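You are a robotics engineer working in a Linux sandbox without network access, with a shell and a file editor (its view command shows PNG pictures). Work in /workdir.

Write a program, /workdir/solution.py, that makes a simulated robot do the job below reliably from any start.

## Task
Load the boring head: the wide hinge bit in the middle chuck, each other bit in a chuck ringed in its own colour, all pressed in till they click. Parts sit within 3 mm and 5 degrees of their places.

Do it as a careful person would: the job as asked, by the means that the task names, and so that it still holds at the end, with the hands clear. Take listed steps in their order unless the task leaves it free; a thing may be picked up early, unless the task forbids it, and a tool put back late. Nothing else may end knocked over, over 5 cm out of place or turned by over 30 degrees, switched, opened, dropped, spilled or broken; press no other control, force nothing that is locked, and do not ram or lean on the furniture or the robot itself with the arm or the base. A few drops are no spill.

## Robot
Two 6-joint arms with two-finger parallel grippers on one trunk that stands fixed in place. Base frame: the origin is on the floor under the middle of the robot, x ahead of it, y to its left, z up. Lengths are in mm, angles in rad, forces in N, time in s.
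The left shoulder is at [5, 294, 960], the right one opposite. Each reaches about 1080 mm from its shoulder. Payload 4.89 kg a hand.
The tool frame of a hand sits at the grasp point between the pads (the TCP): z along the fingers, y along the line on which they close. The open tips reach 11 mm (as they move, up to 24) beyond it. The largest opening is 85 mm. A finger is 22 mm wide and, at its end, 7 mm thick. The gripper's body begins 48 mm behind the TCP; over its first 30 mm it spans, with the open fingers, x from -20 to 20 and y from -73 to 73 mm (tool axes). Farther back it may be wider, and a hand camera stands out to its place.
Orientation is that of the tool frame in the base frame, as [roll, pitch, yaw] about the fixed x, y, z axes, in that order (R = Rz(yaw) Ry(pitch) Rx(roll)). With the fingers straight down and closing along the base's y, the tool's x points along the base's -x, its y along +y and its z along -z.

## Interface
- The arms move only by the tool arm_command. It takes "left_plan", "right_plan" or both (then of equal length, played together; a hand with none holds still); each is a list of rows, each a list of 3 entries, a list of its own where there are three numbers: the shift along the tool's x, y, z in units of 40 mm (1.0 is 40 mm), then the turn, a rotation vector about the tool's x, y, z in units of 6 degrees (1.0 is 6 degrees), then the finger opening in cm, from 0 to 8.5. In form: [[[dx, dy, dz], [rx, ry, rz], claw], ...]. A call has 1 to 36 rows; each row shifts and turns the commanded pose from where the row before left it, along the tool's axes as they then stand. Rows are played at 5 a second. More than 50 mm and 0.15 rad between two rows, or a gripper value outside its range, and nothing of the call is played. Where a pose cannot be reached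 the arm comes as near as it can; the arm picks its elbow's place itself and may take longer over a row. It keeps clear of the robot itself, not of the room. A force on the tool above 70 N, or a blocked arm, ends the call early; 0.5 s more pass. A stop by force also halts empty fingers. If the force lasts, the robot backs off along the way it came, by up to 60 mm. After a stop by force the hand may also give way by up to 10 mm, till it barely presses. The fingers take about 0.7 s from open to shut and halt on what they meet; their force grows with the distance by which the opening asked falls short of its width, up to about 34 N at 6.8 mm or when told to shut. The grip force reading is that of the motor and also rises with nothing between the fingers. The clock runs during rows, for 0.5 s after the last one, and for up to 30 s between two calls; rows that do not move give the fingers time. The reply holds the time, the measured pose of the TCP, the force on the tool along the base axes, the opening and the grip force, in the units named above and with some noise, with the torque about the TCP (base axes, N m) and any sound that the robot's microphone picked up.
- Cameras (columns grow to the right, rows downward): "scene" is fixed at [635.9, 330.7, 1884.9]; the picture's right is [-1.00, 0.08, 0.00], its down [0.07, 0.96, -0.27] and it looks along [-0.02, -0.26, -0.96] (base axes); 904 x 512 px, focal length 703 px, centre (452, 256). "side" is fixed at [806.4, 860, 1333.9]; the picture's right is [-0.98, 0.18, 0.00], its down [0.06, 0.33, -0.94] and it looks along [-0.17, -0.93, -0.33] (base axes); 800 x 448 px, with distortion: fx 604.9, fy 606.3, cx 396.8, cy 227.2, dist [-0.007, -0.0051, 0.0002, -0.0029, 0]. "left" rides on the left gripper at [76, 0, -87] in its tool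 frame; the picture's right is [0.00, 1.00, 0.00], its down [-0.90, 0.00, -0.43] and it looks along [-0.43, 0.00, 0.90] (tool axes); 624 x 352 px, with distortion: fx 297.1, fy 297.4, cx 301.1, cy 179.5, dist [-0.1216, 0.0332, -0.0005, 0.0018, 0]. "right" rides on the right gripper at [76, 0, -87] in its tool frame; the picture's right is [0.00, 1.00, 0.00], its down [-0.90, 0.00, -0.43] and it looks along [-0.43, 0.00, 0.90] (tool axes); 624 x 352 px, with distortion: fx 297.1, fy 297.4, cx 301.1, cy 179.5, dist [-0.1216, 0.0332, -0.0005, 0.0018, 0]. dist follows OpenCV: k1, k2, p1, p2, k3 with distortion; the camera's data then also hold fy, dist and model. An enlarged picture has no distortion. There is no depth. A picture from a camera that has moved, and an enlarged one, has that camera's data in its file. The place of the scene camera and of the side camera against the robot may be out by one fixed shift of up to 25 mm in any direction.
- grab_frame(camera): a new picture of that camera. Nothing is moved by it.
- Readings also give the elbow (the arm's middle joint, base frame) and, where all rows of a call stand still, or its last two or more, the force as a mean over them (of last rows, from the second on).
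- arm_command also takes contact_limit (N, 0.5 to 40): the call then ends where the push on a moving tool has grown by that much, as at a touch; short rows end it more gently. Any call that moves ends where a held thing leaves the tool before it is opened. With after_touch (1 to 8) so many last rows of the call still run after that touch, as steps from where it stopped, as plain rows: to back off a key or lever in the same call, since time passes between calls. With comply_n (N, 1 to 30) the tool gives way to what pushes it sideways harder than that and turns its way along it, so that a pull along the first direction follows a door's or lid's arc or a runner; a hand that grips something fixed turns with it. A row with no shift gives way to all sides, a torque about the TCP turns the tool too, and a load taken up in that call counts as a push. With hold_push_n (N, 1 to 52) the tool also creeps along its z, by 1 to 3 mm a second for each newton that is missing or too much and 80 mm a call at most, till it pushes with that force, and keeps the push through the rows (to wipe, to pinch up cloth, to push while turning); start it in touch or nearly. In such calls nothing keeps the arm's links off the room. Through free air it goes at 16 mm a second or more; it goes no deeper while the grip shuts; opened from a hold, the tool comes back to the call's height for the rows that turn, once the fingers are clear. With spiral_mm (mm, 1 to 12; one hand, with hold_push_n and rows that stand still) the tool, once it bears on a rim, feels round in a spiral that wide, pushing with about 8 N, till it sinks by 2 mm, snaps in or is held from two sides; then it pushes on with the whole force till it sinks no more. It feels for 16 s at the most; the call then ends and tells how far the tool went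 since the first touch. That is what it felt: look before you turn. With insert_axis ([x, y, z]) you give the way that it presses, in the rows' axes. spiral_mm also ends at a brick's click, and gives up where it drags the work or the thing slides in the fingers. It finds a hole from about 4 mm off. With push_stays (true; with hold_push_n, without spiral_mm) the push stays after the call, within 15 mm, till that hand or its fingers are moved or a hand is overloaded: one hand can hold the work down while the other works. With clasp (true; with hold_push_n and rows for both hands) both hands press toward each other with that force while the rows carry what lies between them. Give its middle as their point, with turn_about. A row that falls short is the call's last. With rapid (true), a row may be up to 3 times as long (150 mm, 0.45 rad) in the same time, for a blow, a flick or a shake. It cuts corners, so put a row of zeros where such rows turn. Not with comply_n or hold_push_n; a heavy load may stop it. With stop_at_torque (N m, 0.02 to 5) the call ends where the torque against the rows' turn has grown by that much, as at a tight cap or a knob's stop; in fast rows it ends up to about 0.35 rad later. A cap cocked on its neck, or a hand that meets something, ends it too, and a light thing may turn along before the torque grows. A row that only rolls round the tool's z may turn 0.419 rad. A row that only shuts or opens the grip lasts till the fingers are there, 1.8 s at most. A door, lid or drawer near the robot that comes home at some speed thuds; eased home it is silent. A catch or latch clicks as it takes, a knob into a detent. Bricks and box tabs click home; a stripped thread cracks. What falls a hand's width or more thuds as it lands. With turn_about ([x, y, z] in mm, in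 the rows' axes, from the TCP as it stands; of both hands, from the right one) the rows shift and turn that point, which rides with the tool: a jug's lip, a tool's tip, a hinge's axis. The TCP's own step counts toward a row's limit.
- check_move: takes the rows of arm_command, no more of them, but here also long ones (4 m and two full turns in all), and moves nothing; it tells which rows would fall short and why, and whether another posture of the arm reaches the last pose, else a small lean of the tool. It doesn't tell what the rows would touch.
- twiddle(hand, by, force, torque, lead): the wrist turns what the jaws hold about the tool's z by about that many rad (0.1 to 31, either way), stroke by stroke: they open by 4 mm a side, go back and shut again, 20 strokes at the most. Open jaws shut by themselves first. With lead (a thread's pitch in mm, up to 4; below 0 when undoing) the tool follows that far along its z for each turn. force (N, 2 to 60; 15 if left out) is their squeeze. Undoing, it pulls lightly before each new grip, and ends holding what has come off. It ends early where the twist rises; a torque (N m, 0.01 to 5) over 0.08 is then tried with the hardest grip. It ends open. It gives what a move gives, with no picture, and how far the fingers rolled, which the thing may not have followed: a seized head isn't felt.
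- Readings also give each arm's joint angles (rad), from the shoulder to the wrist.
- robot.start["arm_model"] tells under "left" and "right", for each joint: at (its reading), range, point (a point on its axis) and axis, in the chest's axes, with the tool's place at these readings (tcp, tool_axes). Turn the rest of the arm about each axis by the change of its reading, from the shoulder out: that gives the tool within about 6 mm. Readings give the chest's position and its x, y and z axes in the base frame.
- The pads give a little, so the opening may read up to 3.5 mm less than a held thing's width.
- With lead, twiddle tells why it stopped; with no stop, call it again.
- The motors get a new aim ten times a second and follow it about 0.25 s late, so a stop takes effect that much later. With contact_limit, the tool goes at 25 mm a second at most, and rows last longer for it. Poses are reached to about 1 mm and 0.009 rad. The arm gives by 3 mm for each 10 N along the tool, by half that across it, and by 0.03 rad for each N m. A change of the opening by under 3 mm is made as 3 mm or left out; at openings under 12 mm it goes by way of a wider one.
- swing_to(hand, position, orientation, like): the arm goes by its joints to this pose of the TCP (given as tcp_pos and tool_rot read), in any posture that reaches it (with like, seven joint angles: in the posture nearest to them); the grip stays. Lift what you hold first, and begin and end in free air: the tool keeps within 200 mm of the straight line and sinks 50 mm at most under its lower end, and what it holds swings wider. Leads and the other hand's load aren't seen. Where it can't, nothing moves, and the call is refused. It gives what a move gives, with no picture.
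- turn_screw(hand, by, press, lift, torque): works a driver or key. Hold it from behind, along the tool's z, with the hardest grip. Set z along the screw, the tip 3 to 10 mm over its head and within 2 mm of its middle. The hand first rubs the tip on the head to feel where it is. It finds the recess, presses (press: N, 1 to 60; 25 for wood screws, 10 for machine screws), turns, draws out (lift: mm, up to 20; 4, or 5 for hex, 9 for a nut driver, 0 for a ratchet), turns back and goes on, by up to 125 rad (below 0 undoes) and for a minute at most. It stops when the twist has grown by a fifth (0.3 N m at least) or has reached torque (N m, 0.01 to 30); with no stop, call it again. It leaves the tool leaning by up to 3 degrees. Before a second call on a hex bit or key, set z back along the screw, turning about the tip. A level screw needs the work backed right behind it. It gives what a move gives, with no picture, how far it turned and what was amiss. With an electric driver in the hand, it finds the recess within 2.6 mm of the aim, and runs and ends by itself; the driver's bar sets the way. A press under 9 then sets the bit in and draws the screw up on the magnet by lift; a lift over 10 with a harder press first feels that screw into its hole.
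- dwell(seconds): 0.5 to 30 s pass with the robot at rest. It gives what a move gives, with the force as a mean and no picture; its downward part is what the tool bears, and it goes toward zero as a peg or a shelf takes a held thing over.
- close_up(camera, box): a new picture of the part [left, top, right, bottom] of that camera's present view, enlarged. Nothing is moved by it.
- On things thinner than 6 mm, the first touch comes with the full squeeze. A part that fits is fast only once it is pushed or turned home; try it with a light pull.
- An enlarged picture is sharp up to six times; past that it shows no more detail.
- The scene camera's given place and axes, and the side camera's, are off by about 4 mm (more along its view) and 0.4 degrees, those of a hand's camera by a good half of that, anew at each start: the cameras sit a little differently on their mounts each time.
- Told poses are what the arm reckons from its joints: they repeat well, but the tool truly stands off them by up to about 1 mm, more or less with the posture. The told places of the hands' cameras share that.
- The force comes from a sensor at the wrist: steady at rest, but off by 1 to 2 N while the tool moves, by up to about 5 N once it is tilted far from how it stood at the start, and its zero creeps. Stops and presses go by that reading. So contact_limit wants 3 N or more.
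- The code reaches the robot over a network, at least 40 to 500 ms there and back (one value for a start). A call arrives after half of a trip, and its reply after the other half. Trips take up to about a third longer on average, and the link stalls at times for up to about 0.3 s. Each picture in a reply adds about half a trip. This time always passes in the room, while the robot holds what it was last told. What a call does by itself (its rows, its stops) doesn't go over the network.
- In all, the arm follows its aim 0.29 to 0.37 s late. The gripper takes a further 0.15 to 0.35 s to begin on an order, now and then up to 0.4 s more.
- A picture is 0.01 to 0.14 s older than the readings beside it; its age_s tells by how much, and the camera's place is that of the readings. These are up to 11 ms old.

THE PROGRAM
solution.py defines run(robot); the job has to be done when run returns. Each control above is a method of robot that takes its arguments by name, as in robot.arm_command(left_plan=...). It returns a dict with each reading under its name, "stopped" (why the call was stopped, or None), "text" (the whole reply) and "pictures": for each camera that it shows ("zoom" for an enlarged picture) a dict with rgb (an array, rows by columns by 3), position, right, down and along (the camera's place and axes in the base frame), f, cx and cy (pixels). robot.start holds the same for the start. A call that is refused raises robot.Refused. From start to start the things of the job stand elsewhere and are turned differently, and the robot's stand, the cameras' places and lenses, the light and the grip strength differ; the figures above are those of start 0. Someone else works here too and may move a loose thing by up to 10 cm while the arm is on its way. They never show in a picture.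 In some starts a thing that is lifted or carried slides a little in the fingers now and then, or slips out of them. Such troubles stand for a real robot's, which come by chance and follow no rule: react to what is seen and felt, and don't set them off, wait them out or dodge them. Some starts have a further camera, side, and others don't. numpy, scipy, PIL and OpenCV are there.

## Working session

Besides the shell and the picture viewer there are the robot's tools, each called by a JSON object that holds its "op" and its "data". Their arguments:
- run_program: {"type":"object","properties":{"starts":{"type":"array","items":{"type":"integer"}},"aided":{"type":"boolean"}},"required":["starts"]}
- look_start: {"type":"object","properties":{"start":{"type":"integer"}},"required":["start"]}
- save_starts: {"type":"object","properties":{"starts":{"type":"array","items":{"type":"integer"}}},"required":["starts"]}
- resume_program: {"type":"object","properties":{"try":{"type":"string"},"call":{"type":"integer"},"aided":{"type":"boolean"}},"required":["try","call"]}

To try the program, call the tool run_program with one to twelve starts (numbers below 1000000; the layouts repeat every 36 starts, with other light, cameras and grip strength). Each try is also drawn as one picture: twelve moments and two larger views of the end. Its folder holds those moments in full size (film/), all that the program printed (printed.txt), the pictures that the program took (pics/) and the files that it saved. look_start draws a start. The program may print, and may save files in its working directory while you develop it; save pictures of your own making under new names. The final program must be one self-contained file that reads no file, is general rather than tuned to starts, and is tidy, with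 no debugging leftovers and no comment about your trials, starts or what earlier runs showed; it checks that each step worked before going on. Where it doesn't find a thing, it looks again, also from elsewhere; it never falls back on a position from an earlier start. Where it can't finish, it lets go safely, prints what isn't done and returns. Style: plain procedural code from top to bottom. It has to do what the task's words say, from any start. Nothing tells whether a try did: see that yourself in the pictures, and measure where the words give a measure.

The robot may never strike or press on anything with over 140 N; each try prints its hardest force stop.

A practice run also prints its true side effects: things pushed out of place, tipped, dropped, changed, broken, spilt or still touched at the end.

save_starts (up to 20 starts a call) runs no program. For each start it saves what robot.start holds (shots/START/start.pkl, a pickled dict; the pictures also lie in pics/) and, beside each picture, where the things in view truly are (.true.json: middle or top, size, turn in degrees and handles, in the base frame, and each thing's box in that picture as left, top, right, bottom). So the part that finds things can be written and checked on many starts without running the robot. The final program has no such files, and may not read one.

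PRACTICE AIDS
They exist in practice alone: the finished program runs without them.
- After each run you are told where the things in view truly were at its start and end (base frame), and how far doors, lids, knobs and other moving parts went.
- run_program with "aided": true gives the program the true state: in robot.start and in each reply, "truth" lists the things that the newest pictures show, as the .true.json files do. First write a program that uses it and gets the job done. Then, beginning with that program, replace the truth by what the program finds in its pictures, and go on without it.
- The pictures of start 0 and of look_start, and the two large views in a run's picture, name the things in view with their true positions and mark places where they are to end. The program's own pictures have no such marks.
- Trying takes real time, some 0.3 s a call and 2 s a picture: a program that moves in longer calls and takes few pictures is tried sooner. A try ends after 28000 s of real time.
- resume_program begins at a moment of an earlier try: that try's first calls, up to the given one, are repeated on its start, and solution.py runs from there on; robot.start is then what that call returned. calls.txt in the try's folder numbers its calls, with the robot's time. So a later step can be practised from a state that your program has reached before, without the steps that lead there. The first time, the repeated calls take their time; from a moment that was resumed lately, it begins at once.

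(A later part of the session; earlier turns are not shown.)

```bash
cd /workdir; cat src/30_vision.py src/35_fit.py
```

```text
# ---------------------------------------------------------------- pictures

def project(pic, points):
    """Pixel places of points; those behind the camera land far outside the picture."""
    d = np.asarray(points, float) - pic["position"]
    depth = np.maximum(d @ pic["along"], 1e-3)
    x, y = np.clip(d @ pic["right"] / depth, -1.6, 1.6), np.clip(d @ pic["down"] / depth, -1.6, 1.6)
    if "dist" in pic:
        k1, k2, p1, p2, k3 = pic["dist"]
        r2 = x * x + y * y
        k = 1 + r2 * (k1 + r2 * (k2 + r2 * k3))
        x, y = (x * k + 2 * p1 * x * y + p2 * (r2 + 2 * x * x),
                y * k + 2 * p2 * x * y + p1 * (r2 + 2 * y * y))
    return np.stack([x * pic["f"] + pic["cx"] - 0.5, y * pic.get("fy", pic["f"]) + pic["cy"] - 0.5], -1)


def in_picture(pic, pixels, border=1):
    return ((pixels >= border) & (pixels < np.array(pic["rgb"].shape[1::-1]) - 1 - border)).all(-1)


def sample(image, pixels):
    pixels = np.asarray(pixels, np.float32)
    return cv2.remap(image, pixels[..., 0], pixels[..., 1], cv2.INTER_LINEAR, borderMode=cv2.BORDER_REPLICATE)


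def pixels_per_mm(pic, point):
    return pic["f"] / np.linalg.norm(point - pic["position"])


def grid(middle, half, z):
    """The points of a level square at 1 mm steps; the first index runs along x."""
    steps = np.arange(-half, half + 1.0)
    return np.stack(np.broadcast_arrays(middle[0] + steps[:, None], middle[1] + steps[None, :], z), -1)


def top_view(pic, points):
    """The picture's colours at the points of a grid, and which of these it shows."""
    middle = points[len(points) // 2, len(points) // 2]
    image = cv2.GaussianBlur(pic["rgb"].astype(np.float32), (0, 0), max(0.3, 0.4 * pixels_per_mm(pic, middle)))
    pixels = project(pic, points)
    return sample(image, pixels), in_picture(pic, pixels)


def disc(radius):
    steps = np.arange(-int(radius), int(radius) + 1)
    return (np.hypot(steps[:, None], steps[None, :]) <= radius).astype(np.uint8)


def disc_mean(image, radius):
    return cv2.filter2D(image.astype(np.float32), -1, disc(radius) / disc(radius).sum())


def shifted(image, offset):
    """The image read at this offset from each of its places."""
    matrix = np.float32([[1, 0, -offset[1]], [0, 1, -offset[0]]])
    return cv2.warpAffine(image, matrix, image.shape[::-1], flags=cv2.INTER_NEAREST)


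def ring_values(image, radius):
    return np.array([shifted(image, radius * level(a)) for a in np.radians(np.arange(0, 360, 30))])


def ramp(values, zero, one):
    return np.clip((values - zero) / (one - zero), 0, 1)


def redness(rgb):
    return (rgb[..., 0] - rgb[..., 1:].max(-1)) / (rgb[..., 0] + 25)


def wood_level(rgb, shown):
    """The brightness of the bench's wood in the green channel."""
    wood = shown & (rgb[..., 0] > 1.12 * rgb[..., 2]) & (redness(rgb) < 0.25)
    return float(np.percentile(rgb[..., 1][wood], 70)) if wood.sum() > 200 else 200.0


def dimness(rgb, wood):
    """1 on red or black paint and in holes, 0 on wood."""
    return ramp(rgb[..., 1] / wood, 0.58, 0.33).astype(np.float32)


def best_row(response, points, count, pitch):
    """Score, middle and heading of the row of evenly spaced peaks in a response over a grid."""
    response = cv2.GaussianBlur(cv2.dilate(response.astype(np.float32), disc(2)), (0, 0), 1.2)
    best = (-np.inf, None, None)
    for heading in np.radians(np.arange(-90, 90, 1.0)):
        total = sum(shifted(response, p) for p in row_of(np.zeros(3), heading, count, pitch)) / count
        place = np.unravel_index(total.argmax(), total.shape)
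        if total[place] > best[0]:
            best = (float(total[place]), points[place], heading)
    return best


def bore_response(pic, points):
    """Over a grid on the chucks' tops: how like a dark bore in a bright face."""
    rgb, shown = top_view(pic, points)
    light = np.log(rgb.max(-1) + 12)
    return ramp(np.sort(ring_values(disc_mean(light, 1), 7.5), 0)[1] - disc_mean(light, 3), 0, 0.7) * shown


def search_head(pic, middle, half, bench):
    points = grid(middle, half, bench + CHUCK_HEIGHT)
    return best_row(bore_response(pic, points), points, CHUCKS, CHUCK_PITCH)


def slot_responses(pic, points):
    """Over a grid: how like the underside of an upright dowel bit's collar, how like an empty hole, and how red."""
    rgb, shown = top_view(pic, points)
    wood = wood_level(rgb, shown)
    collar = [top_view(pic, points + rise * UP)[0] for rise in (2, 10, 18)]
    bit = np.mean([ring_values(dimness(layer, wood), 6.7).mean(0) for layer in collar], 0)
    bit = bit - 1.2 * np.maximum(ring_values(dimness(rgb, wood), 14).mean(0) - 0.15, 0)
    red = disc_mean(np.mean([redness(layer) for layer in collar], 0), 7)
    light = np.log(rgb[..., 1] + 12)
    hole = (np.sort(ring_values(light, 8.5), 0)[2] - disc_mean(light, 3)) / 0.7
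    return np.clip(bit, 0, 1) * shown, np.clip(hole, 0, 1) * shown, red


def search_rack(pic, middle, half, bench):
    """The rack's row of slots, each with a standing bit or an empty hole: score, rack, and the kind in each slot."""
    points = grid(middle, half, bench + RACK_HEIGHT)
    bit, hole, red = slot_responses(pic, points)
    score, middle, heading = best_row(np.maximum(bit, hole), points, SLOTS, SLOT_PITCH)
    # Holes in the bench may carry the row on: the rack is the stretch of it with the same wood round each slot.
    slots = row_of(middle, heading, SLOTS + 4, SLOT_PITCH)
    bit, hole, red = ([(image * (length(points - slot) < 5)).max() for slot in slots] for image in (bit, hole, red))
    rounds = sample(np.float32(pic["rgb"]), project(pic, slots[:, None] + 19 * level(np.radians(np.arange(0, 360, 10.0)))))
    tints = np.array([np.median(redness(rgb[rgb[:, 1] >= np.median(rgb[:, 1])])) for rgb in rounds])
    alike = ramp(np.abs(tints - np.median(tints[2:-2])), 0.055, 0.015)
    first = np.convolve(np.maximum(bit, hole) + alike, np.ones(SLOTS), "valid").argmax()
    kinds = [None if full < 0.5 else "red" if tint > 0.25 else "black" for full, tint in zip(bit, red)]
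    return score, (slots[first + SLOTS // 2], heading), kinds[first:first + SLOTS]

def hidden_from(eye, points, solids):
    """Which points of a grid these solids hide from this eye."""
    hidden, z = np.zeros(points.shape[:2], np.uint8), points[0, 0, 2]
    for middle, axes, half, is_round in solids:
        rim = level(np.radians(np.arange(0, 360, 45.0))) if is_round else np.sign(level(np.radians([45, 135, 225, 315])))
        corners = middle + (np.vstack([rim + UP, rim - UP]) * half) @ axes.T
        if z < corners[:, 2].max() < eye[2] - 10:
            shadow = eye + (corners - eye) * ((eye[2] - z) / (eye[2] - np.maximum(corners[:, 2:], z)))
            cv2.fillConvexPoly(hidden, cv2.convexHull(np.round(shadow - points[0, 0])[:, 1::-1].astype(np.int32)), 1)
    return hidden > 0


def search_lying(pic, kind, points, solids, count):
    """The likeliest places of a bit lying on the bench under this grid, as (score, bit)."""
    bench = points[0, 0, 2]
    model = lying_bit(kind, np.zeros(3), 0.0, bench)
    # Each part: stations along the bit, what it is made of, offsets across it, and its weight.
    parts = [((5, 14), "shank", (0,), 0.75), ((25, 30, 35), "paint", (-4, 4), 1.0), ((46, 53, 60), "paint", (0,), 1.5),
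             ((72,), "disc", (-12, -6, 0, 6, 12), 1.0) if kind == "hinge" else ((67, 72), "paint", (0,), 1.0)]
    probes = []
    for stations, stuff, offsets, weight in parts:
        layer = points + (model.foot[2] + np.mean(stations) * model.axis[2] - bench) * UP
        rgb, shown = top_view(pic, layer)
        shown &= ~hidden_from(pic["position"], layer, solids)
        wood = wood_level(rgb, shown)
        dim, dark = dimness(rgb, wood), dimness(rgb, 0.7 * wood)
        warmth = (rgb[..., 0] - rgb[..., 2]) / (rgb.max(-1) + 25)
        plain, grey = ramp(warmth, -0.35, -0.2), ramp(warmth, 0.22, 0.1)
        red = ramp(redness(rgb), 0.25, 0.45)
        likeness = {"paint": red if kind == "red" else dark * (1 - red), "shank": grey * (1 - dark),
                    "disc": np.maximum(dim, grey)}[stuff]
        inside = disc_mean(np.where(shown, likeness * plain, 0.5), 2)
        outside = disc_mean(np.where(shown, plain * (1 - np.maximum(dark, grey * (0.3 + 0.7 * dim))), 0.7), 2)
        for along in stations:
            probes += [(inside, along, across, weight) for across in offsets]
            probes += [(outside, along, side * (radius_at(kind, along) + 5), 0.75) for side in (-1, 1)]
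        if stuff != "paint":
            probes.append((outside, -6 if stuff == "shank" else 91, 0, 1.0))
    total = sum(probe[3] for probe in probes)
    found = []
    for heading in np.radians(np.arange(0, 360, 6.0)):
        ahead, left = level(heading), level(heading + np.pi / 2)
        score = sum(weight / total * shifted(image, (along - 40) * ahead + across * left)
                    for image, along, across, weight in probes)
        place = np.unravel_index(score.argmax(), score.shape)
        found.append((float(score[place]), lying_bit(kind, points[place], heading, bench)))
    best = []
    for score, bit in sorted(found, key=lambda entry: -entry[0]):
        if all(length(bit.foot - other.foot) > 25 for _, other in best):
            best.append((score, bit))
    return best[:count]


def search_standing(pic, kind, points, solids):
    """The likeliest place of a dowel bit that stands on its foot on this grid, as (score, bit)."""
    bit, _, red = slot_responses(pic, points + SHANK * UP)
    score = bit * ((red > 0.25) == (kind == "red")) * ~hidden_from(pic["position"], points + 30 * UP, solids)
    place = np.unravel_index(score.argmax(), score.shape)
    return float(score[place]), make_bit(kind, points[place], UP)


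def bare_bench(pic, points, head, solids):
    """Over a grid on the bench: the biggest patch that is as warm in colour as the wood round the head, or paler in glare."""
    rgb, shown = top_view(pic, points)
    shown &= ~hidden_from(pic["position"], points, solids) & (redness(rgb) < 0.2)
    light, warmth = rgb[..., 1], disc_mean(rgb[..., 0] - rgb[..., 2], 2)
    wood = shown & (length((points - head[0])[..., :2]) < 150) & (warmth > 0.1 * (light + 40))
    if wood.sum() < 500:
        return np.zeros(shown.shape, np.uint8)
    light, warmth = light / np.median(light[wood]), warmth / np.median(warmth[wood])
    bare = shown & (light > 0.65) & (warmth * np.maximum(light, 1) ** 3 > 0.7) & (warmth < 1.5 * light)
    patches, _ = ndimage.label(ndimage.binary_opening(bare, disc(5)))
    return np.uint8(patches == 1 + np.bincount(patches.ravel(), minlength=2)[1:].argmax())


def free_places(pic, bit, head, solids):
    """Places for a bit to lie on bare bench, well inside its edges; a few for each heading."""
    bench = head[0][2] - CHUCK_HEIGHT
    points = grid((head[0] + bit.foot) / 2, 300, bench)
    patch = bare_bench(pic, points, head, solids)
    if not patch.any():
        return []
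    top = cv2.fillConvexPoly(np.zeros_like(patch), cv2.convexHull(cv2.findNonZero(patch)), 1)
    room, inland = (np.float32(ndimage.distance_transform_edt(area)) for area in (patch, top))
    far = length(points - bit.foot) / 25 + np.maximum(length(points[..., :2]) - 820, 0) / 12 + np.maximum(70 - inland, 0) / 6
    places = []
    for heading in np.radians(np.arange(0, 360, 20.0)):
        ahead, left = level(heading), level(heading + np.pi / 2)
        least = np.min([shifted(room, along * ahead + across * left) for along, across in
                        ((-40, 0), (-25, 0), (-10, -10), (-10, 10), (10, 0), (32, 0), (32, -20), (32, 20))], 0)
        score = np.where(least > 9, np.minimum(least, 20) - far, -np.inf)
        for _ in range(2):
            place = np.unravel_index(score.argmax(), score.shape)
            if score[place] > -np.inf:
                places.append(lying_bit(bit.kind, points[place], heading, bench))
            score[length(points - points[place]) < 60] = -np.inf
    return places


# ---------------------------------------------------------------- fitting outlines to edges

def bit_outline(kind, foot, axis, eye):
    """Points and tangents of the outline that a bit shows to this eye."""
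    profile = SHAPE[kind]
    sight = eye - foot
    toward = unit(sight - (sight @ axis) * axis)
    aside = np.cross(axis, toward)
    points, tangents = [], []
    for (start, radius), (end, _) in zip(profile, profile[1:]):
        if end - start > 1.9:
            lean = np.arccos(min(radius / max(sight @ toward, 1e-6), 1.0))
            for side in (-1, 1):
                along = np.arange(start + 1, end - 0.5, 1.0 if radius > 4 else 2.5)[:, None]
                points.append(foot + along * axis + radius * (np.cos(lean) * toward + side * np.sin(lean) * aside))
                tangents.append(np.broadcast_to(side * axis, points[-1].shape))
    steps = np.diff(profile, axis=0)
    for (along, radius), before, after in zip(profile[1:], steps, steps[1:]):
        angles = np.linspace(0, 2 * np.pi, int(6 * radius), endpoint=False)[:, None]
        out = np.cos(angles) * toward + np.sin(angles) * aside
        rim = foot + along * axis + radius * out
        faces = [((eye - rim) * (step[0] * out - step[1] * axis)).sum(-1) > 0 for step in (before, after)]
        points.append(rim[faces[0] != faces[1]])
        tangents.append((np.cross(axis, out) * np.where(faces[0], -1, 1)[:, None])[faces[0] != faces[1]])
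    points, tangents = np.concatenate(points), np.concatenate(tangents)
    rays = points[:, None] + unit(eye - points)[:, None] * np.arange(1.0, 70.0, 1.5)[:, None] - foot
    along = rays @ axis
    free = (np.linalg.norm(rays - along[..., None] * axis, axis=-1) > radius_at(kind, along) - 0.2).all(1)
    return points[free], tangents[free]


def circles(middles, radius):
    """Points and tangents of level circles."""
    angles = np.radians(np.arange(0, 360, 15.0))
    return ((middles[:, None] + radius * level(angles)).reshape(-1, 3),
            np.tile(level(angles + np.pi / 2), (len(middles), 1)))


def edge_profiles(pic, points, tangents, motions):
    """For each outline point in view: the edges across it, and how far each motion moves it across."""
    pixels = project(pic, points)
    keep = in_picture(pic, pixels, 3)
    points, tangents, pixels, motions = points[keep], tangents[keep], pixels[keep], motions[:, keep]
    if not keep.any():
        return np.zeros((0, len(EDGE_OFFSETS))), np.zeros((0, len(motions)))
    scale = pixels_per_mm(pic, points.mean(0))
    ahead = unit(project(pic, points + 0.1 * tangents) - pixels)
    across = ahead[:, ::-1] * (1, -1)
    moves = ((project(pic, points + 0.01 * motions) - pixels) * across).sum(-1).T * 100 / scale
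    image = cv2.GaussianBlur(pic["rgb"].astype(np.float32), (0, 0), max(0.6, 0.15 * scale))
    line = pixels[:, None] + across[:, None] * (EDGE_OFFSETS * scale)[:, None]
    colours = sum(sample(image, line + ahead[:, None] * step * scale) for step in (-1.0, -0.5, 0.0, 0.5, 1.0)) / 5
    slopes = ndimage.gaussian_filter1d(colours, 0.2 / EDGE_STEP, axis=1, order=1) / EDGE_STEP
    peaks = length(slopes) == ndimage.maximum_filter1d(length(slopes), 5, axis=1)
    slope = length(slopes / np.sqrt(colours + 4)) * max(0.5, 1.75 / scale)
    return peaks * slope ** 2 / (slope ** 2 + 1.5 ** 2), moves


def fit_outline(pic, outline, origin, axes, twists, shrinking=0.5):
    """Move a pose so that its outline lies on the edges in a picture.

    outline(origin, axes) gives points and tangents. Each twist (shift, turn about the origin) is a
    way in which the pose may be off, and how far; blur may also shrink the outline all round.
    Returns the pose and the share of the outline that found an edge.
    """
    rng = np.random.default_rng(0)
    twists = np.array(twists, float).reshape(-1, 6)
    count = len(twists) + 1
    done, share = np.zeros(count), 0.0
    for spread, widths in ((0.55, (1.6, 1.2, 0.9, 0.6)), (0.15, (0.7, 0.5, 0.35)), (0.05, (0.35, 0.25, 0.25, 0.25))):
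        points, tangents = outline(origin, axes)
        motions = twists[:, None, :3] + np.cross(twists[:, None, 3:], points - origin)
        edges, moves = edge_profiles(pic, points, tangents, motions)
        if len(edges) < 40:
            return origin, axes, 0.0
        moves = np.c_[moves, np.full(len(moves), shrinking)]
        best, cover = np.zeros(count), np.eye(count) * spread ** 2
        for width in widths:
            taps = np.arange(-int(3 * width / EDGE_STEP), int(3 * width / EDGE_STEP) + 1)
            near = np.max([np.roll(edges, tap, 1) * np.exp(-0.5 * (tap * EDGE_STEP / width) ** 2) for tap in taps], 0)
            tries = np.vstack([best, rng.multivariate_normal(best, cover, 4000 if spread > 0.5 else 1000)])
            cells = np.clip(np.round((tries @ moves.T + done[-1] * shrinking) / EDGE_STEP).astype(int) + len(EDGE_OFFSETS) // 2,
                            0, len(EDGE_OFFSETS) - 1)
            shares = near[np.arange(len(near)), cells].mean(1)
            order = np.argsort(0.03 * ((tries + done) ** 2).sum(1) - shares)
            best, share = tries[order[0]], shares[order[0]]
            cover = 2 * np.cov(tries[order[:40]].T) + np.eye(count) * 1e-5
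        done += best
        origin, axes = origin + best[:-1] @ twists[:, :3], turn(best[:-1] @ twists[:, 3:]) @ axes
    return origin, axes, float(share)


def shift(vector):
    return np.r_[vector, 0, 0, 0]


def swing(axis, degrees):
    return np.r_[0, 0, 0, np.radians(degrees) * axis]


def in_sight(points, eye, solids, margin=-0.5):
    rays = points[:, None] + unit(eye - points)[:, None] * np.arange(1.0, 130.0, 4.0)[:, None]
    return clearance(rays, 0, solids, 2.0) > margin


def fit_bit(pic, bit, twists, solids, pivot=40.0):
    """Fit a bit, turning it about a point this far along it. Returns the bit and the fit's share."""
    def outline(origin, way):
        points, tangents = bit_outline(bit.kind, origin - pivot * way, way, pic["position"])
        seen = in_sight(points, pic["position"], solids)
        return points[seen], tangents[seen]
    origin, axis, share = fit_outline(pic, outline, bit.foot + pivot * bit.axis, bit.axis, twists)
    return make_bit(bit.kind, origin - pivot * axis, axis), share


def fit_loose(pic, bit, solids):
    """Fit a bit that stands upright at a known height, or one that lies."""
    if stands(bit):
        return fit_bit(pic, bit, [shift(6 * level(0.0)), shift(6 * level(np.pi / 2))], solids)
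    twists = [shift(5 * level(0.0)), shift(5 * level(np.pi / 2)), shift(2.5 * UP),
              swing(UP, 6.5), swing(unit(np.cross(UP, bit.axis)), 4)]
    return fit_bit(pic, bit, twists, solids)


def fit_head(pic, head, reach):
    """Fit the row of bores. Returns the head and the fit's share."""
    def outline(middle, way):
        return circles(row_of(middle, heading_of(way), CHUCKS, CHUCK_PITCH), BORE)
    twists = [shift(reach * way) for way in np.eye(3)] + [swing(UP, reach / 3)]
    middle, way, share = fit_outline(pic, outline, head[0], level(head[1]), twists)
    return (middle, heading_of(way)), share


def fit_rack(pic, rack, filled):
    """Fit the row of slots, each with a standing bit or an empty hole. Returns the rack and the fit's share."""
    def outline(middle, way):
        parts = [bit_outline("red", slot - SHANK * UP, UP, pic["position"]) if full else circles(slot[None], BORE)
                 for slot, full in zip(row_of(middle, heading_of(way), SLOTS, SLOT_PITCH), filled)]
        points, tangents = (np.concatenate(part) for part in zip(*parts))
        return points[points[:, 2] > middle[2] - 0.1], tangents[points[:, 2] > middle[2] - 0.1]
    twists = [shift(4 * level(0.0)), shift(4 * level(np.pi / 2)), swing(UP, 2)]
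    middle, way, share = fit_outline(pic, outline, rack[0], level(rack[1]), twists)
    return (middle, heading_of(way)), share


def fit_fingers(pic, pose, opening):
    """Fit the edges of the two pads. Returns where the picture puts the TCP, and the fit's share."""
    tip, points, tangents = tip_reach(opening), [], []
    for y in (-opening / 2, opening / 2):
        points += [(x, y, tip) for x in np.arange(-7, 7.5)] + [(-11, y, tip - back) for back in np.arange(5, 20)]
        points += [(8.4, y + np.sign(y) * out, tip) for out in np.arange(2, 7, 0.5)]
        tangents += [(1, 0, 0)] * 15 + [(0, 0, 1)] * 15 + [(0, 1, 0)] * 10

    def outline(origin, axes):
        return origin + np.array(points) @ axes.T, np.array(tangents) @ axes.T
    position, _, share = fit_outline(pic, outline, *pose, [shift(5 * way) for way in np.eye(3)], shrinking=0)
    return position, share


def paint_at(pic, points):
    return "red" if np.sum(redness(sample(np.float32(pic["rgb"]), project(pic, points[None]))) > 0.25) > 0.3 * len(points) else "black"


def ring_paint(pic, chuck):
    """The colour of a chuck's ring, on the side that faces the camera."""
    facing = heading_of(pic["position"] - chuck) + np.radians(np.arange(-80, 81, 10.0))
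    return paint_at(pic, np.vstack([chuck + 11.5 * level(facing) - depth * UP for depth in (3, 5, 7)]))


def bit_paint(pic, bit, solids):
    """The colour of a dowel bit, where nothing hides it."""
    points = bit.foot + np.outer(np.arange(24.0, 72.0), bit.axis)
    return paint_at(pic, np.vstack([points[-1], points[in_sight(points, pic["position"], solids, 1.5)]]))
```

```bash
cd /workdir; cat src/50_move.py
```

```text
# ---------------------------------------------------------------- moving

def pose_of(job, hand):
    return np.array(job.now[hand + "_tcp_pos"]), Rotation.from_euler("xyz", job.now[hand + "_tool_rot"]).as_matrix()


def raised(pose, rise):
    return pose[0] + rise * UP, pose[1]


def backed(pose, back):
    return pose[0] - back * pose[1][:, 2], pose[1]


def in_room(held, pose):
    return make_bit(held.kind, pose[0] + pose[1] @ held.foot, pose[1] @ held.axis)


def in_tool(bit, pose):
    return make_bit(bit.kind, pose[1].T @ (bit.foot - pose[0]), pose[1].T @ bit.axis)


def play(job, poses, rest=1, **options):
    """Move the working hand through these poses, a row for each, and let it rest for some more rows."""
    rows, (position, axes) = [], pose_of(job, job.hand)
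    for next_position, next_axes in poses:
        rows.append((axes.T @ (next_position - position) / 40,
                     np.degrees(Rotation.from_matrix(axes.T @ next_axes).as_rotvec()) / 6))
        position, axes = next_position, next_axes
    rows += [(np.zeros(3), np.zeros(3))] * rest
    plan = [[step.tolist(), twist.tolist(), job.openings[job.hand] / 10] for step, twist in rows]
    for first in range(0, len(plan), 36):
        job.now = job.robot.arm_command(**{job.hand + "_plan": plan[first:first + 36]}, **options)
        job.clicked = job.clicked or "snap" in job.now["text"]
        if job.now["stopped"]:
            break
    return job.now["stopped"]


def glide(job, goal, step, **options):
    return play(job, line(pose_of(job, job.hand), goal, step), **options)


def nudge(job, steps, **options):
    position, axes = pose_of(job, job.hand)
    return play(job, [(position + shifted_by, axes) for shifted_by in np.cumsum(steps, 0)], **options)


def set_fingers(job, opening):
    job.openings[job.hand] = float(opening)
    play(job, [], rest=4)


def finger_gap(job):
    return job.now[job.hand + "_gripper_width"]


def check_grip(job):
    if job.grip and finger_gap(job) < 3:
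        job.grip = None
        raise RuntimeError("the bit is not in the fingers")


def force_on(job):
    return np.array(job.now[job.hand + "_force"])


def zero_force(job):
    play(job, [], rest=3)
    job.idle_force = force_on(job)


def bear_down(job, lowest, firmest):
    """Lower the hand in short steps, giving way sideways, till a click, this height or this force; then ease off."""
    aim = pose_of(job, job.hand)[0]
    for _ in range(20):
        position, axes = pose_of(job, job.hand)
        push = force_on(job) - job.idle_force
        if job.clicked or push[2] > firmest or position[2] < lowest + 1:
            break
        step = 0.3 * np.clip(push, -5, 5) * (1, 1, 0) - min(3.5, position[2] - lowest) * UP
        stopped = play(job, [(position + step, axes)], rest=3)
        aim = pose_of(job, job.hand)[0] if stopped else aim + step
        check_grip(job)
    position, axes = pose_of(job, job.hand)
    glide(job, (2 * position - aim, axes), 6)


def travel(job, goal, slide=0.0):
    """Take the working hand, with what it holds, to a pose by a way that is clear of the known things."""
    balls = np.vstack([hand_balls(finger_gap(job)), hand_balls(job.openings[job.hand] or finger_gap(job))]
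                      + ([held_balls(job.grip.held, slide)] if job.grip else []))
    for _ in range(2):
        path = route(job, job.hand, pose_of(job, job.hand), goal, balls, known_solids(job))
        if path is None:
            raise RuntimeError("no clear way for the hand")
        stopped = play(job, path, rest=0)
        check_grip(job)
        if stopped:
            raise RuntimeError("the hand was stopped on its way: " + stopped)
        if length(pose_of(job, job.hand)[0] - goal[0]) < 5:
            return
    raise RuntimeError("the hand did not get where it was sent")


def park(job):
    if length(pose_of(job, job.hand)[0] - job.homes[job.hand][0]) > 10:
        travel(job, job.homes[job.hand])


def use_hand(job, hand):
    if hand != job.hand:
        park(job)
        job.hand = hand


# ---------------------------------------------------------------- looking

def moved_camera(pic, position, axes):
    return dict(pic, position=position + axes @ pic["position"],
                **{name: axes @ pic[name] for name in ("right", "down", "along")})


def look(job, camera, points=None, margin=0.0):
    """A new picture, with the camera's place put right: the whole view, or enlarged round some points."""
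    view, offset = job.cameras[camera], job.offsets[camera]
    if camera in HANDS:
        pose = pose_of(job, camera)
        view, offset = moved_camera(view, *pose), pose[1] @ offset
    if points is None:
        pic = job.robot.grab_frame(camera=camera)["pictures"][camera]
    else:
        size = np.array(view["rgb"].shape[1::-1])
        pixels = project(view, points[:, None] - offset + margin * np.vstack([np.eye(3), -np.eye(3)])).reshape(-1, 2)
        half = size * np.clip((np.ptp(pixels, axis=0) / size).max() / 2, 1 / 11, 0.49)
        centre = np.clip((pixels.min(0) + pixels.max(0)) / 2, half, size - half)
        box = np.round(np.r_[centre - half, centre + half]).astype(int).tolist()
        pic = job.robot.close_up(camera=camera, box=box)["pictures"]["zoom"]
    return dict(pic, position=pic["position"] + offset)


def viewpoints(job, hand, point, distance):
    """Poses from which a hand's camera sees a point from above, the best first and each from elsewhere."""
    poses = [poses_holding(make_bit("red", np.array([-10.0, 0, distance]), make_grip("red", 50, slant, 0).held.axis),
                           make_bit("red", point, UP)) for slant in (5, 15, 30, 45)]
    positions, axes = (np.concatenate(part) for part in zip(*poses))
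    merits = merit(job, hand, positions, axes, WIDEST, known_solids(job), 20)
    chosen = []
    for index in np.argsort(-merits):
        if merits[index] > -np.inf and all(length(positions[index] - other[0]) > 70 for other in chosen):
            chosen.append((positions[index], axes[index]))
    return chosen[:3]
```

```bash
cd /workdir; cat src/60_job.py
```

```text
def find_head(job):
    """Find the head roughly with a fixed camera."""
    for camera in [name for name in ("scene", "side", "scene") if name in job.cameras]:
        score, *head = search_head(look(job, camera), np.array([750.0, 0, 0]), 400, BENCH_GUESS)
        if score > 0.7:
            return tuple(head)
    raise RuntimeError("the boring head is not to be seen")


def measure_head(job, hand):
    """Put a hand's camera right by the hand's own fingers, and measure the head with it."""
    use_hand(job, hand)
    job.openings[hand] = WIDEST
    for viewpoint in viewpoints(job, hand, job.head[0], 150):
        travel(job, viewpoint)
        pic, pose = look(job, hand), pose_of(job, hand)
        position, share = fit_fingers(pic, pose, WIDEST)
        if share > 0.6:
            job.offsets[hand] = job.offsets[hand] + pose[1].T @ (pose[0] - position)
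            pic = look(job, hand, row_of(*job.head, 2, 200), 45)
            score, *head = search_head(pic, job.head[0], 150, bench_of(job))
            (middle, heading), share = fit_head(pic, head, 5)
            if score > 0.7 and share > 0.5:
                return middle, level(heading) * np.sign(level(heading) @ (job.head[0] - job.bases["right"])), pic
    raise RuntimeError("the chucks are not to be seen from the %s hand" % hand)


def survey_head(job):
    """Measure the head, read its rings, and put the scene camera right by it."""
    for hand in HANDS[::-1]:
        job.hand = hand
        park(job)
    job.head = find_head(job)
    (seen, _), _ = fit_head(look(job, "scene", row_of(*job.head, 2, 200), 25), job.head, 12)
    middles, ways, pics = zip(*(measure_head(job, hand) for hand in HANDS))
    job.head = np.mean(middles, 0), heading_of(np.mean(ways, 0))
    job.offsets["scene"] = job.offsets["scene"] + job.head[0] - seen
    job.rings = [ring_paint(pics[0], chuck) for chuck in row_of(*job.head, CHUCKS, CHUCK_PITCH)]
    job.rings[CHUCKS // 2] = "hinge"


def bench_of(job):
    return job.head[0][2] - CHUCK_HEIGHT


def supports(job):
    """The heights of the bench, the rack and the head's case."""
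    return bench_of(job) + np.array([0, RACK_HEIGHT, CHUCK_HEIGHT - CHUCK_LENGTH])


def cameras_over_bench(job):
    """Bring one camera after another to bear on the bench, and yield it with the square that it is to search."""
    park(job)
    yield "scene", job.head[0], 380
    for along, across in ((0, 1), (1, 1), (-1, 1), (1, 0), (0, -1), (1, -1), (-1, -1), (2, 1)):
        point = job.head[0] + 130 * along * level(job.head[1]) + 90 * across * level(job.head[1] + np.pi / 2) - 60 * UP
        hand = min(HANDS, key=lambda hand: length(point - job.bases[hand]))
        for viewpoint in viewpoints(job, hand, point, 200)[:1]:
            use_hand(job, hand)
            job.openings[hand] = WIDEST
            travel(job, viewpoint)
            yield hand, point, 200


def survey_rack(job):
    """Find the rack and the bits that stand in it."""
    for camera, middle, half in cameras_over_bench(job):
        score, rack, _ = search_rack(look(job, camera), middle, half, bench_of(job))
        if score > 0.5:
            pic = look(job, camera, row_of(*rack, 2, 300), 45)
            score, rack, kinds = search_rack(pic, rack[0], 170, bench_of(job))
            rack, share = fit_rack(pic, rack, kinds)
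            if score > 0.6 and share > 0.35:
                job.rack = rack
                job.loose = [make_bit(kind, slot - SHANK * UP, UP)
                             for kind, slot in zip(kinds, row_of(*rack, SLOTS, SLOT_PITCH)) if kind]
                return
    raise RuntimeError("the rack is not to be seen")


def misses_near(job, bit):
    return sum(length(bit.foot - place) < 20 for place in job.misses)


def find_stray(job, kind):
    """Find a bit that lies or stands on the bench, the rack or the head. Places that led to nothing count for less."""
    solids = known_solids(job)
    for camera, middle, half in cameras_over_bench(job):
        pic, guesses, found = look(job, camera), [], []
        for points in map(grid, (middle, job.rack[0], job.head[0]), (half, 170, 130), supports(job)):
            guesses += search_lying(pic, kind, points, solids, 4)
            guesses += [search_standing(pic, kind, points, solids)] if kind != "hinge" else []
        for score, bit in sorted(guesses, key=lambda guess: -guess[0]):
            if rests_on(bit, solids) and score > max([0.3] + [best - 0.7 for best, _ in found]):
                bit, share = fit_loose(look(job, camera, ends_of(bit), 30), bit, solids)
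                if share > LEAST_SHARE:
                    found.append((score + share - 0.12 * misses_near(job, bit), bit))
        worth, bit = max(found, key=lambda entry: entry[0], default=(0, None))
        if worth > 1.2:
            job.loose.append(bit)
            return bit
    job.patience -= 6
    raise RuntimeError("no %s bit is to be seen" % kind)


def bore_seen(job, chuck):
    """Whether the scene camera sees into a chuck's bore."""
    points = grid(row_of(*job.head, CHUCKS, CHUCK_PITCH)[chuck], 20, job.head[0][2])
    return bore_response(look(job, "scene"), points)[length(points - points[20, 20]) < 3].max() > 0.6


def choose_bit(job, chuck):
    """The bit for a chuck: one that has fallen into it, else the nearest in the rack, else one from elsewhere."""
    kind = job.rings[chuck]
    if job.rack is None or kind == "hinge":
        survey_rack(job)
        fallen = make_bit(kind, seat_of(job, kind, chuck).foot + DETENT * UP, UP)
        if not misses_near(job, fallen) and not bore_seen(job, chuck):
            job.loose.append(fallen)
            return fallen
    bits = [bit for bit in job.loose if bit.kind == kind]
    if bits:
        return min(bits, key=lambda bit: length(bit.foot - job.bases["right"]))
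    if kind != "hinge":
        # The hinge bit has the same stem: it is found first, so that it is not taken for a dowel bit.
        attempt(job, find_stray, "hinge")
    return find_stray(job, kind)


def measure_loose(job, bit):
    """See from close by just where a loose bit is."""
    solids, guesses = known_solids(job, bit), [bit]
    pic = look(job, job.hand, ends_of(bit), 25 if stands(bit) else 45)
    if not stands(bit):
        support = min(supports(job), key=lambda height: abs(height + 7 - bit.foot[2]))
        guesses += [search_lying(pic, bit.kind, grid(ends_of(bit).mean(0), 80, support), solids, 1)[0][1]]
    seen, share = max((fit_loose(pic, guess, solids) for guess in guesses), key=lambda fit: fit[1])
    if share < LEAST_SHARE or bit.kind not in ("hinge", bit_paint(pic, seen, solids)):
        job.misses.append(bit.foot)
        raise RuntimeError("the %s bit is not where it was" % bit.kind)
    bit.foot, bit.axis = seen.foot, seen.axis


def measure_grip(job):
    """See how the bit has slid or turned in the fingers. One view tells its distance badly: slight turns are left out."""
    pose = pose_of(job, job.hand)
    bit, closing = in_room(job.grip.held, pose), pose[1][:, 1]
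    pic = look(job, job.hand, ends_of(bit), 35)
    pivot = (pose[0] + 16 * pose[1][:, 2] - bit.foot) @ bit.axis
    across = np.cross(closing, bit.axis)
    slides = [shift(6 * bit.axis), shift(closing), swing(across, 1)]
    slid, slid_share = seen, share = fit_bit(pic, bit, slides, [], pivot)
    for degrees in (0, -12, 12, -24, 24, -36, 36, -48, 48):
        for slide in (0, 10, 20, 30, -10):
            if share < 0.6 or degrees == slide == 0:
                axis = turn(np.radians(degrees) * closing) @ bit.axis
                guess = make_bit(bit.kind, bit.foot + pivot * bit.axis - (pivot + slide) * axis, axis)
                turned, better = fit_bit(pic, guess, slides + [shift(4 * across), swing(closing, 7)], [], pivot + slide)
                marked = length(turned.foot - slid.foot) > 4.5 or length(turned.axis - slid.axis) > np.radians(3)
                if better > max(share, slid_share + (0.05 if marked else 0.2)):
                    seen, share = turned, better
    if share < LEAST_SHARE:
        raise RuntimeError("the %s bit is not to be seen in the fingers" % bit.kind)
    job.grip.held = in_tool(seen, pose)


def seen_in_chuck(job, seat, proud):
    """Whether the hand's camera shows the bit upright in its chuck, about this far from home."""
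    bit = make_bit(seat.kind, seat.foot + proud * UP, UP)
    twists = [shift(2 * level(0.0)), shift(2 * level(np.pi / 2)), shift(4 * UP), swing(level(0.0), 2), swing(level(np.pi / 2), 2)]
    seen, share = fit_bit(look(job, job.hand, ends_of(bit), 25), bit, twists, known_solids(job), SHANK)
    return share > LEAST_SHARE and length((seen.foot - seat.foot)[:2]) < 6 and seen.foot[2] - seat.foot[2] < SHANK - 3


# ---------------------------------------------------------------- handling the bits

def pick(job, bit, plan):
    """Look at a bit from close by, take it with the planned hand and grip, and lift it."""
    use_hand(job, plan.hand)
    job.openings[job.hand] = min(plan.pick.opening + 25, WIDEST)
    position, axes = plan.pick.pose
    back = min((bench_of(job) + 125 - position[2]) / -axes[2, 2], 110)
    travel(job, within_reach(job, job.hand, backed(plan.pick.pose, back)))
    measure_loose(job, bit)
    hold = best_hold(job, job.hand, plan.grip, bit, known_solids(job, bit), lift_for(bit))
    if hold.merit == -np.inf:
        raise RuntimeError("the %s bit cannot be taken as planned" % bit.kind)
    job.openings[job.hand] = hold.opening
    travel(job, backed(hold.pose, 45))
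    if glide(job, hold.pose, 6, contact_limit=6) and length(pose_of(job, job.hand)[0] - hold.pose[0]) > 2:
        raise RuntimeError("the fingers met something on their way to the bit")
    job.grip = SimpleNamespace(held=in_tool(bit, pose_of(job, job.hand)), width=plan.grip.width, origin=bit)
    job.loose = [other for other in job.loose if other is not bit]
    set_fingers(job, 0)
    if abs(finger_gap(job) - job.grip.width) > 3.5:
        let_go(job, hold.opening)
        raise RuntimeError("the fingers did not close on the %s bit" % bit.kind)
    glide(job, raised(pose_of(job, job.hand), lift_for(bit)), 8)
    check_grip(job)


def let_go(job, opening):
    job.grip = None
    set_fingers(job, opening)
    glide(job, backed(pose_of(job, job.hand), 45), 12)


def lay_down(job, targets):
    """Lower the held bit at the best of these places till it is felt to rest. Returns the bit as it is left."""
    start = pose_of(job, job.hand)
    for gap in (0, 10, 25):
        holds = [best_hold(job, job.hand, job.grip, make_bit(target.kind, target.foot + gap * UP, target.axis),
                           known_solids(job), lift_for(target)) for target in targets]
        hold, target = max(zip(holds, targets), key=lambda pair: pair[0].merit, default=(None, None))
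        if hold and hold.merit > -np.inf:
            travel(job, raised(hold.pose, lift_for(target)))
            if not glide(job, raised(hold.pose, -8 - gap), 2, contact_limit=3):
                travel(job, start)
                raise RuntimeError("nothing was felt under the bit")
            let_go(job, hold.opening)
            job.loose.append(target)
            return target
    raise RuntimeError("there is no place to lay the bit down")


def depth_in(job, seat):
    return seat.foot[2] + SHANK - in_room(job.grip.held, pose_of(job, job.hand)).foot[2]


def seating_hold(job, seat):
    hold = best_hold(job, job.hand, job.grip, seat, known_solids(job), SHANK + HOVER)
    if hold.merit == -np.inf:
        raise RuntimeError("the chuck cannot be reached with the bit as it is held")
    return hold


def tap_for_bore(job, seat, hold):
    """From just over the chuck, dip the shank at one spot after another till it goes in. Returns whether it did.

    The first spot is where the last such bit went in from this hand, since the camera's error stays the same.
    """
    ways = level(heading_of(hold.pose[1][:, 1]) + np.array([np.pi / 2, 0]))
    key, last, lift = (job.hand, seat.kind == "hinge"), np.zeros(2), []
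    for spot in TAPS + job.aims.get(key, 0):
        nudge(job, lift + [(spot - last) @ ways, np.zeros(3)] + [-DIP / 3 * UP] * 3, rest=3)
        check_grip(job)
        if depth_in(job, seat) > 3.5:
            job.aims[key] = np.clip(ways @ (pose_of(job, job.hand)[0] - hold.pose[0]), -2.5, 2.5)
            return True
        last, lift = spot, [DIP / 2 * UP] * 2
    return False


def enter_chuck(job, seat):
    """Bring the held bit over its chuck and its shank into the bore, as far as the detent."""
    for _ in range(5):
        travel(job, raised(seating_hold(job, seat).pose, SHANK + HOVER), SLIDE)
        measure_grip(job)
        hold = seating_hold(job, seat)
        if length(pose_of(job, job.hand)[0] - raised(hold.pose, SHANK + HOVER)[0]) > 6:
            travel(job, raised(hold.pose, SHANK + HOVER - 8))
        met = glide(job, raised(hold.pose, SHANK + 3), 4, contact_limit=5)
        check_grip(job)
        zero_force(job)
        job.clicked = False
        if not met and tap_for_bore(job, seat, hold):
            bear_down(job, hold.pose[0][2] + 8, 7)
            if job.clicked or depth_in(job, seat) > 7 and seen_in_chuck(job, seat, SHANK - depth_in(job, seat)):
                return hold
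        glide(job, raised(pose_of(job, job.hand), depth_in(job, seat) + HOVER), 8)
    raise RuntimeError("the bit did not go into its chuck")


def press_dowel(job, hold):
    """Press with the bit in the fingers; if it slides, the pads come to bear on its collar."""
    for firmest in (36, 44, 52):
        bear_down(job, hold.pose[0][2] - 25, firmest)
        if job.clicked:
            break
        set_fingers(job, hold.opening)
        zero_force(job)
        set_fingers(job, 0)
    let_go(job, hold.opening)


def press_hinge(job, seat, hold):
    """Leave the bit standing in the bore and press on its disc, a fingertip on each side of the spur."""
    job.grip = None
    set_fingers(job, hold.opening)
    axes = hold.pose[1]
    home = ends_of(seat)[1] - axes @ (9.5, 0, tip_reach(13) - 1), axes
    glide(job, raised(pose_of(job, job.hand), home[0][2] + 22 - pose_of(job, job.hand)[0][2]), 8)
    set_fingers(job, 13)
    for firmest in (36, 44, 52):
        glide(job, raised(home, 14), 6)
        zero_force(job)
        bear_down(job, home[0][2] - 5, firmest)
        glide(job, raised(home, 20), 8)
        if job.clicked:
            break
    job.openings[job.hand] = 60.0
    glide(job, backed(pose_of(job, job.hand), 30), 12)


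def seat_bit(job, chuck):
    """Put the held bit in a chuck, press it till it clicks, let go, and see that it stands there."""
    seat = seat_of(job, job.grip.held.kind, chuck)
    hold = enter_chuck(job, seat)
    if seat.kind == "hinge":
        press_hinge(job, seat, hold)
    else:
        press_dowel(job, hold)
    if not (seen_in_chuck(job, seat, 0) or job.clicked):
        raise RuntimeError("the %s bit is not in its chuck" % seat.kind)
    job.placed[chuck] = seat
    if job.clicked:
        job.done.add(chuck)


def places_for(job, bit):
    return free_places(look(job, "scene"), bit, job.head, known_solids(job, bit))


def load(job, chuck):
    """Take a bit of the right kind to a chuck. One that lies badly is first laid down where it can be taken well."""
    bit = choose_bit(job, chuck)
    options = loading_options(job, bit, chuck)
    plan = plan_loading(job, bit, options, known_solids(job, bit))
    for _ in range(3):
        if plan and (stands(bit) or plan.merit > -11):
            break
        park(job)
        shifting = plan_shifting(job, bit, options, places_for(job, bit))
        if shifting is None or plan and plan.merit > shifting.merit + 2:
            break
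        pick(job, bit, shifting)
        bit = lay_down(job, [shifting.target])
        plan = plan_loading(job, bit, options, known_solids(job, bit))
    if plan is None:
        job.misses.append(bit.foot)
        job.patience -= 3
        raise RuntimeError("there is no way to take the %s bit" % bit.kind)
    pick(job, bit, plan)
    seat_bit(job, chuck)


def put_back(job):
    """Return the held bit to where it was taken; if it is held too badly for that, lay it on bare bench."""
    glide(job, raised(pose_of(job, job.hand), 25), 8)
    origin = job.grip.origin
    returnable = best_hold(job, job.hand, job.grip, origin, known_solids(job), lift_for(origin)).merit > -np.inf
    lay_down(job, [origin] if returnable else places_for(job, origin))


def free_hand(job):
    """After trouble: set down what the hand holds, draw the hand clear, and forget where the loose things were."""
    if job.grip is None:
        glide(job, backed(pose_of(job, job.hand), 45), 12)
    elif not attempt(job, put_back) and job.grip:
        pose = pose_of(job, job.hand)
        glide(job, raised(pose, bench_of(job) - pose[0][2]), 4, contact_limit=3)
        let_go(job, min(job.grip.width + 8, WIDEST))
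    attempt(job, park)
    job.rack, job.loose = None, []


def start_job(robot):
    start = robot.start
    job = SimpleNamespace(robot=robot, now=start, hand="left", grip=None, clicked=False, idle_force=np.zeros(3),
                          head=None, rings=[], rack=None, loose=[], misses=[], placed={}, done=set(), aims={}, patience=0,
                          cameras=dict(start["pictures"]), homes={}, bases={}, openings={})
    job.offsets = {camera: np.zeros(3) for camera in job.cameras}
    for hand in HANDS:
        position, axes = pose_of(job, hand)
        job.cameras[hand] = moved_camera(job.cameras[hand], -axes.T @ position, axes.T)
        job.bases[hand] = np.add(start["chest position"], start["arm_model"][hand]["point"][0])
        job.homes[hand] = job.bases[hand] * (1, 1.07, 1) + (340, 0, 300), np.diag([-1.0, 1.0, -1.0])
        job.openings[hand] = WIDEST
    return job


def attempt(job, step, *arguments):
    """Run a step. Returns whether it went without trouble."""
    try:
        step(job, *arguments)
        return True
    except (RuntimeError, job.robot.Refused) as trouble:
        print("Trouble:", trouble)
        return False


def run(robot):
    job = start_job(robot)
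    if any(attempt(job, survey_head) for _ in range(2)):
        # From the far end, so that the hand never leans over a loaded bit, and the wide bit last.
        for chuck in (6, 5, 4, 2, 1, 0, 3):
            job.patience = 14
            while job.patience > 0 and not job.grip and not attempt(job, load, chuck):
                job.patience -= 1
                attempt(job, free_hand)
    attempt(job, park)
    missing = sorted(set(range(CHUCKS)) - job.done)
    print("Not done: no bit has clicked into chucks %s." % missing if missing else "All the bits have clicked in.")
```

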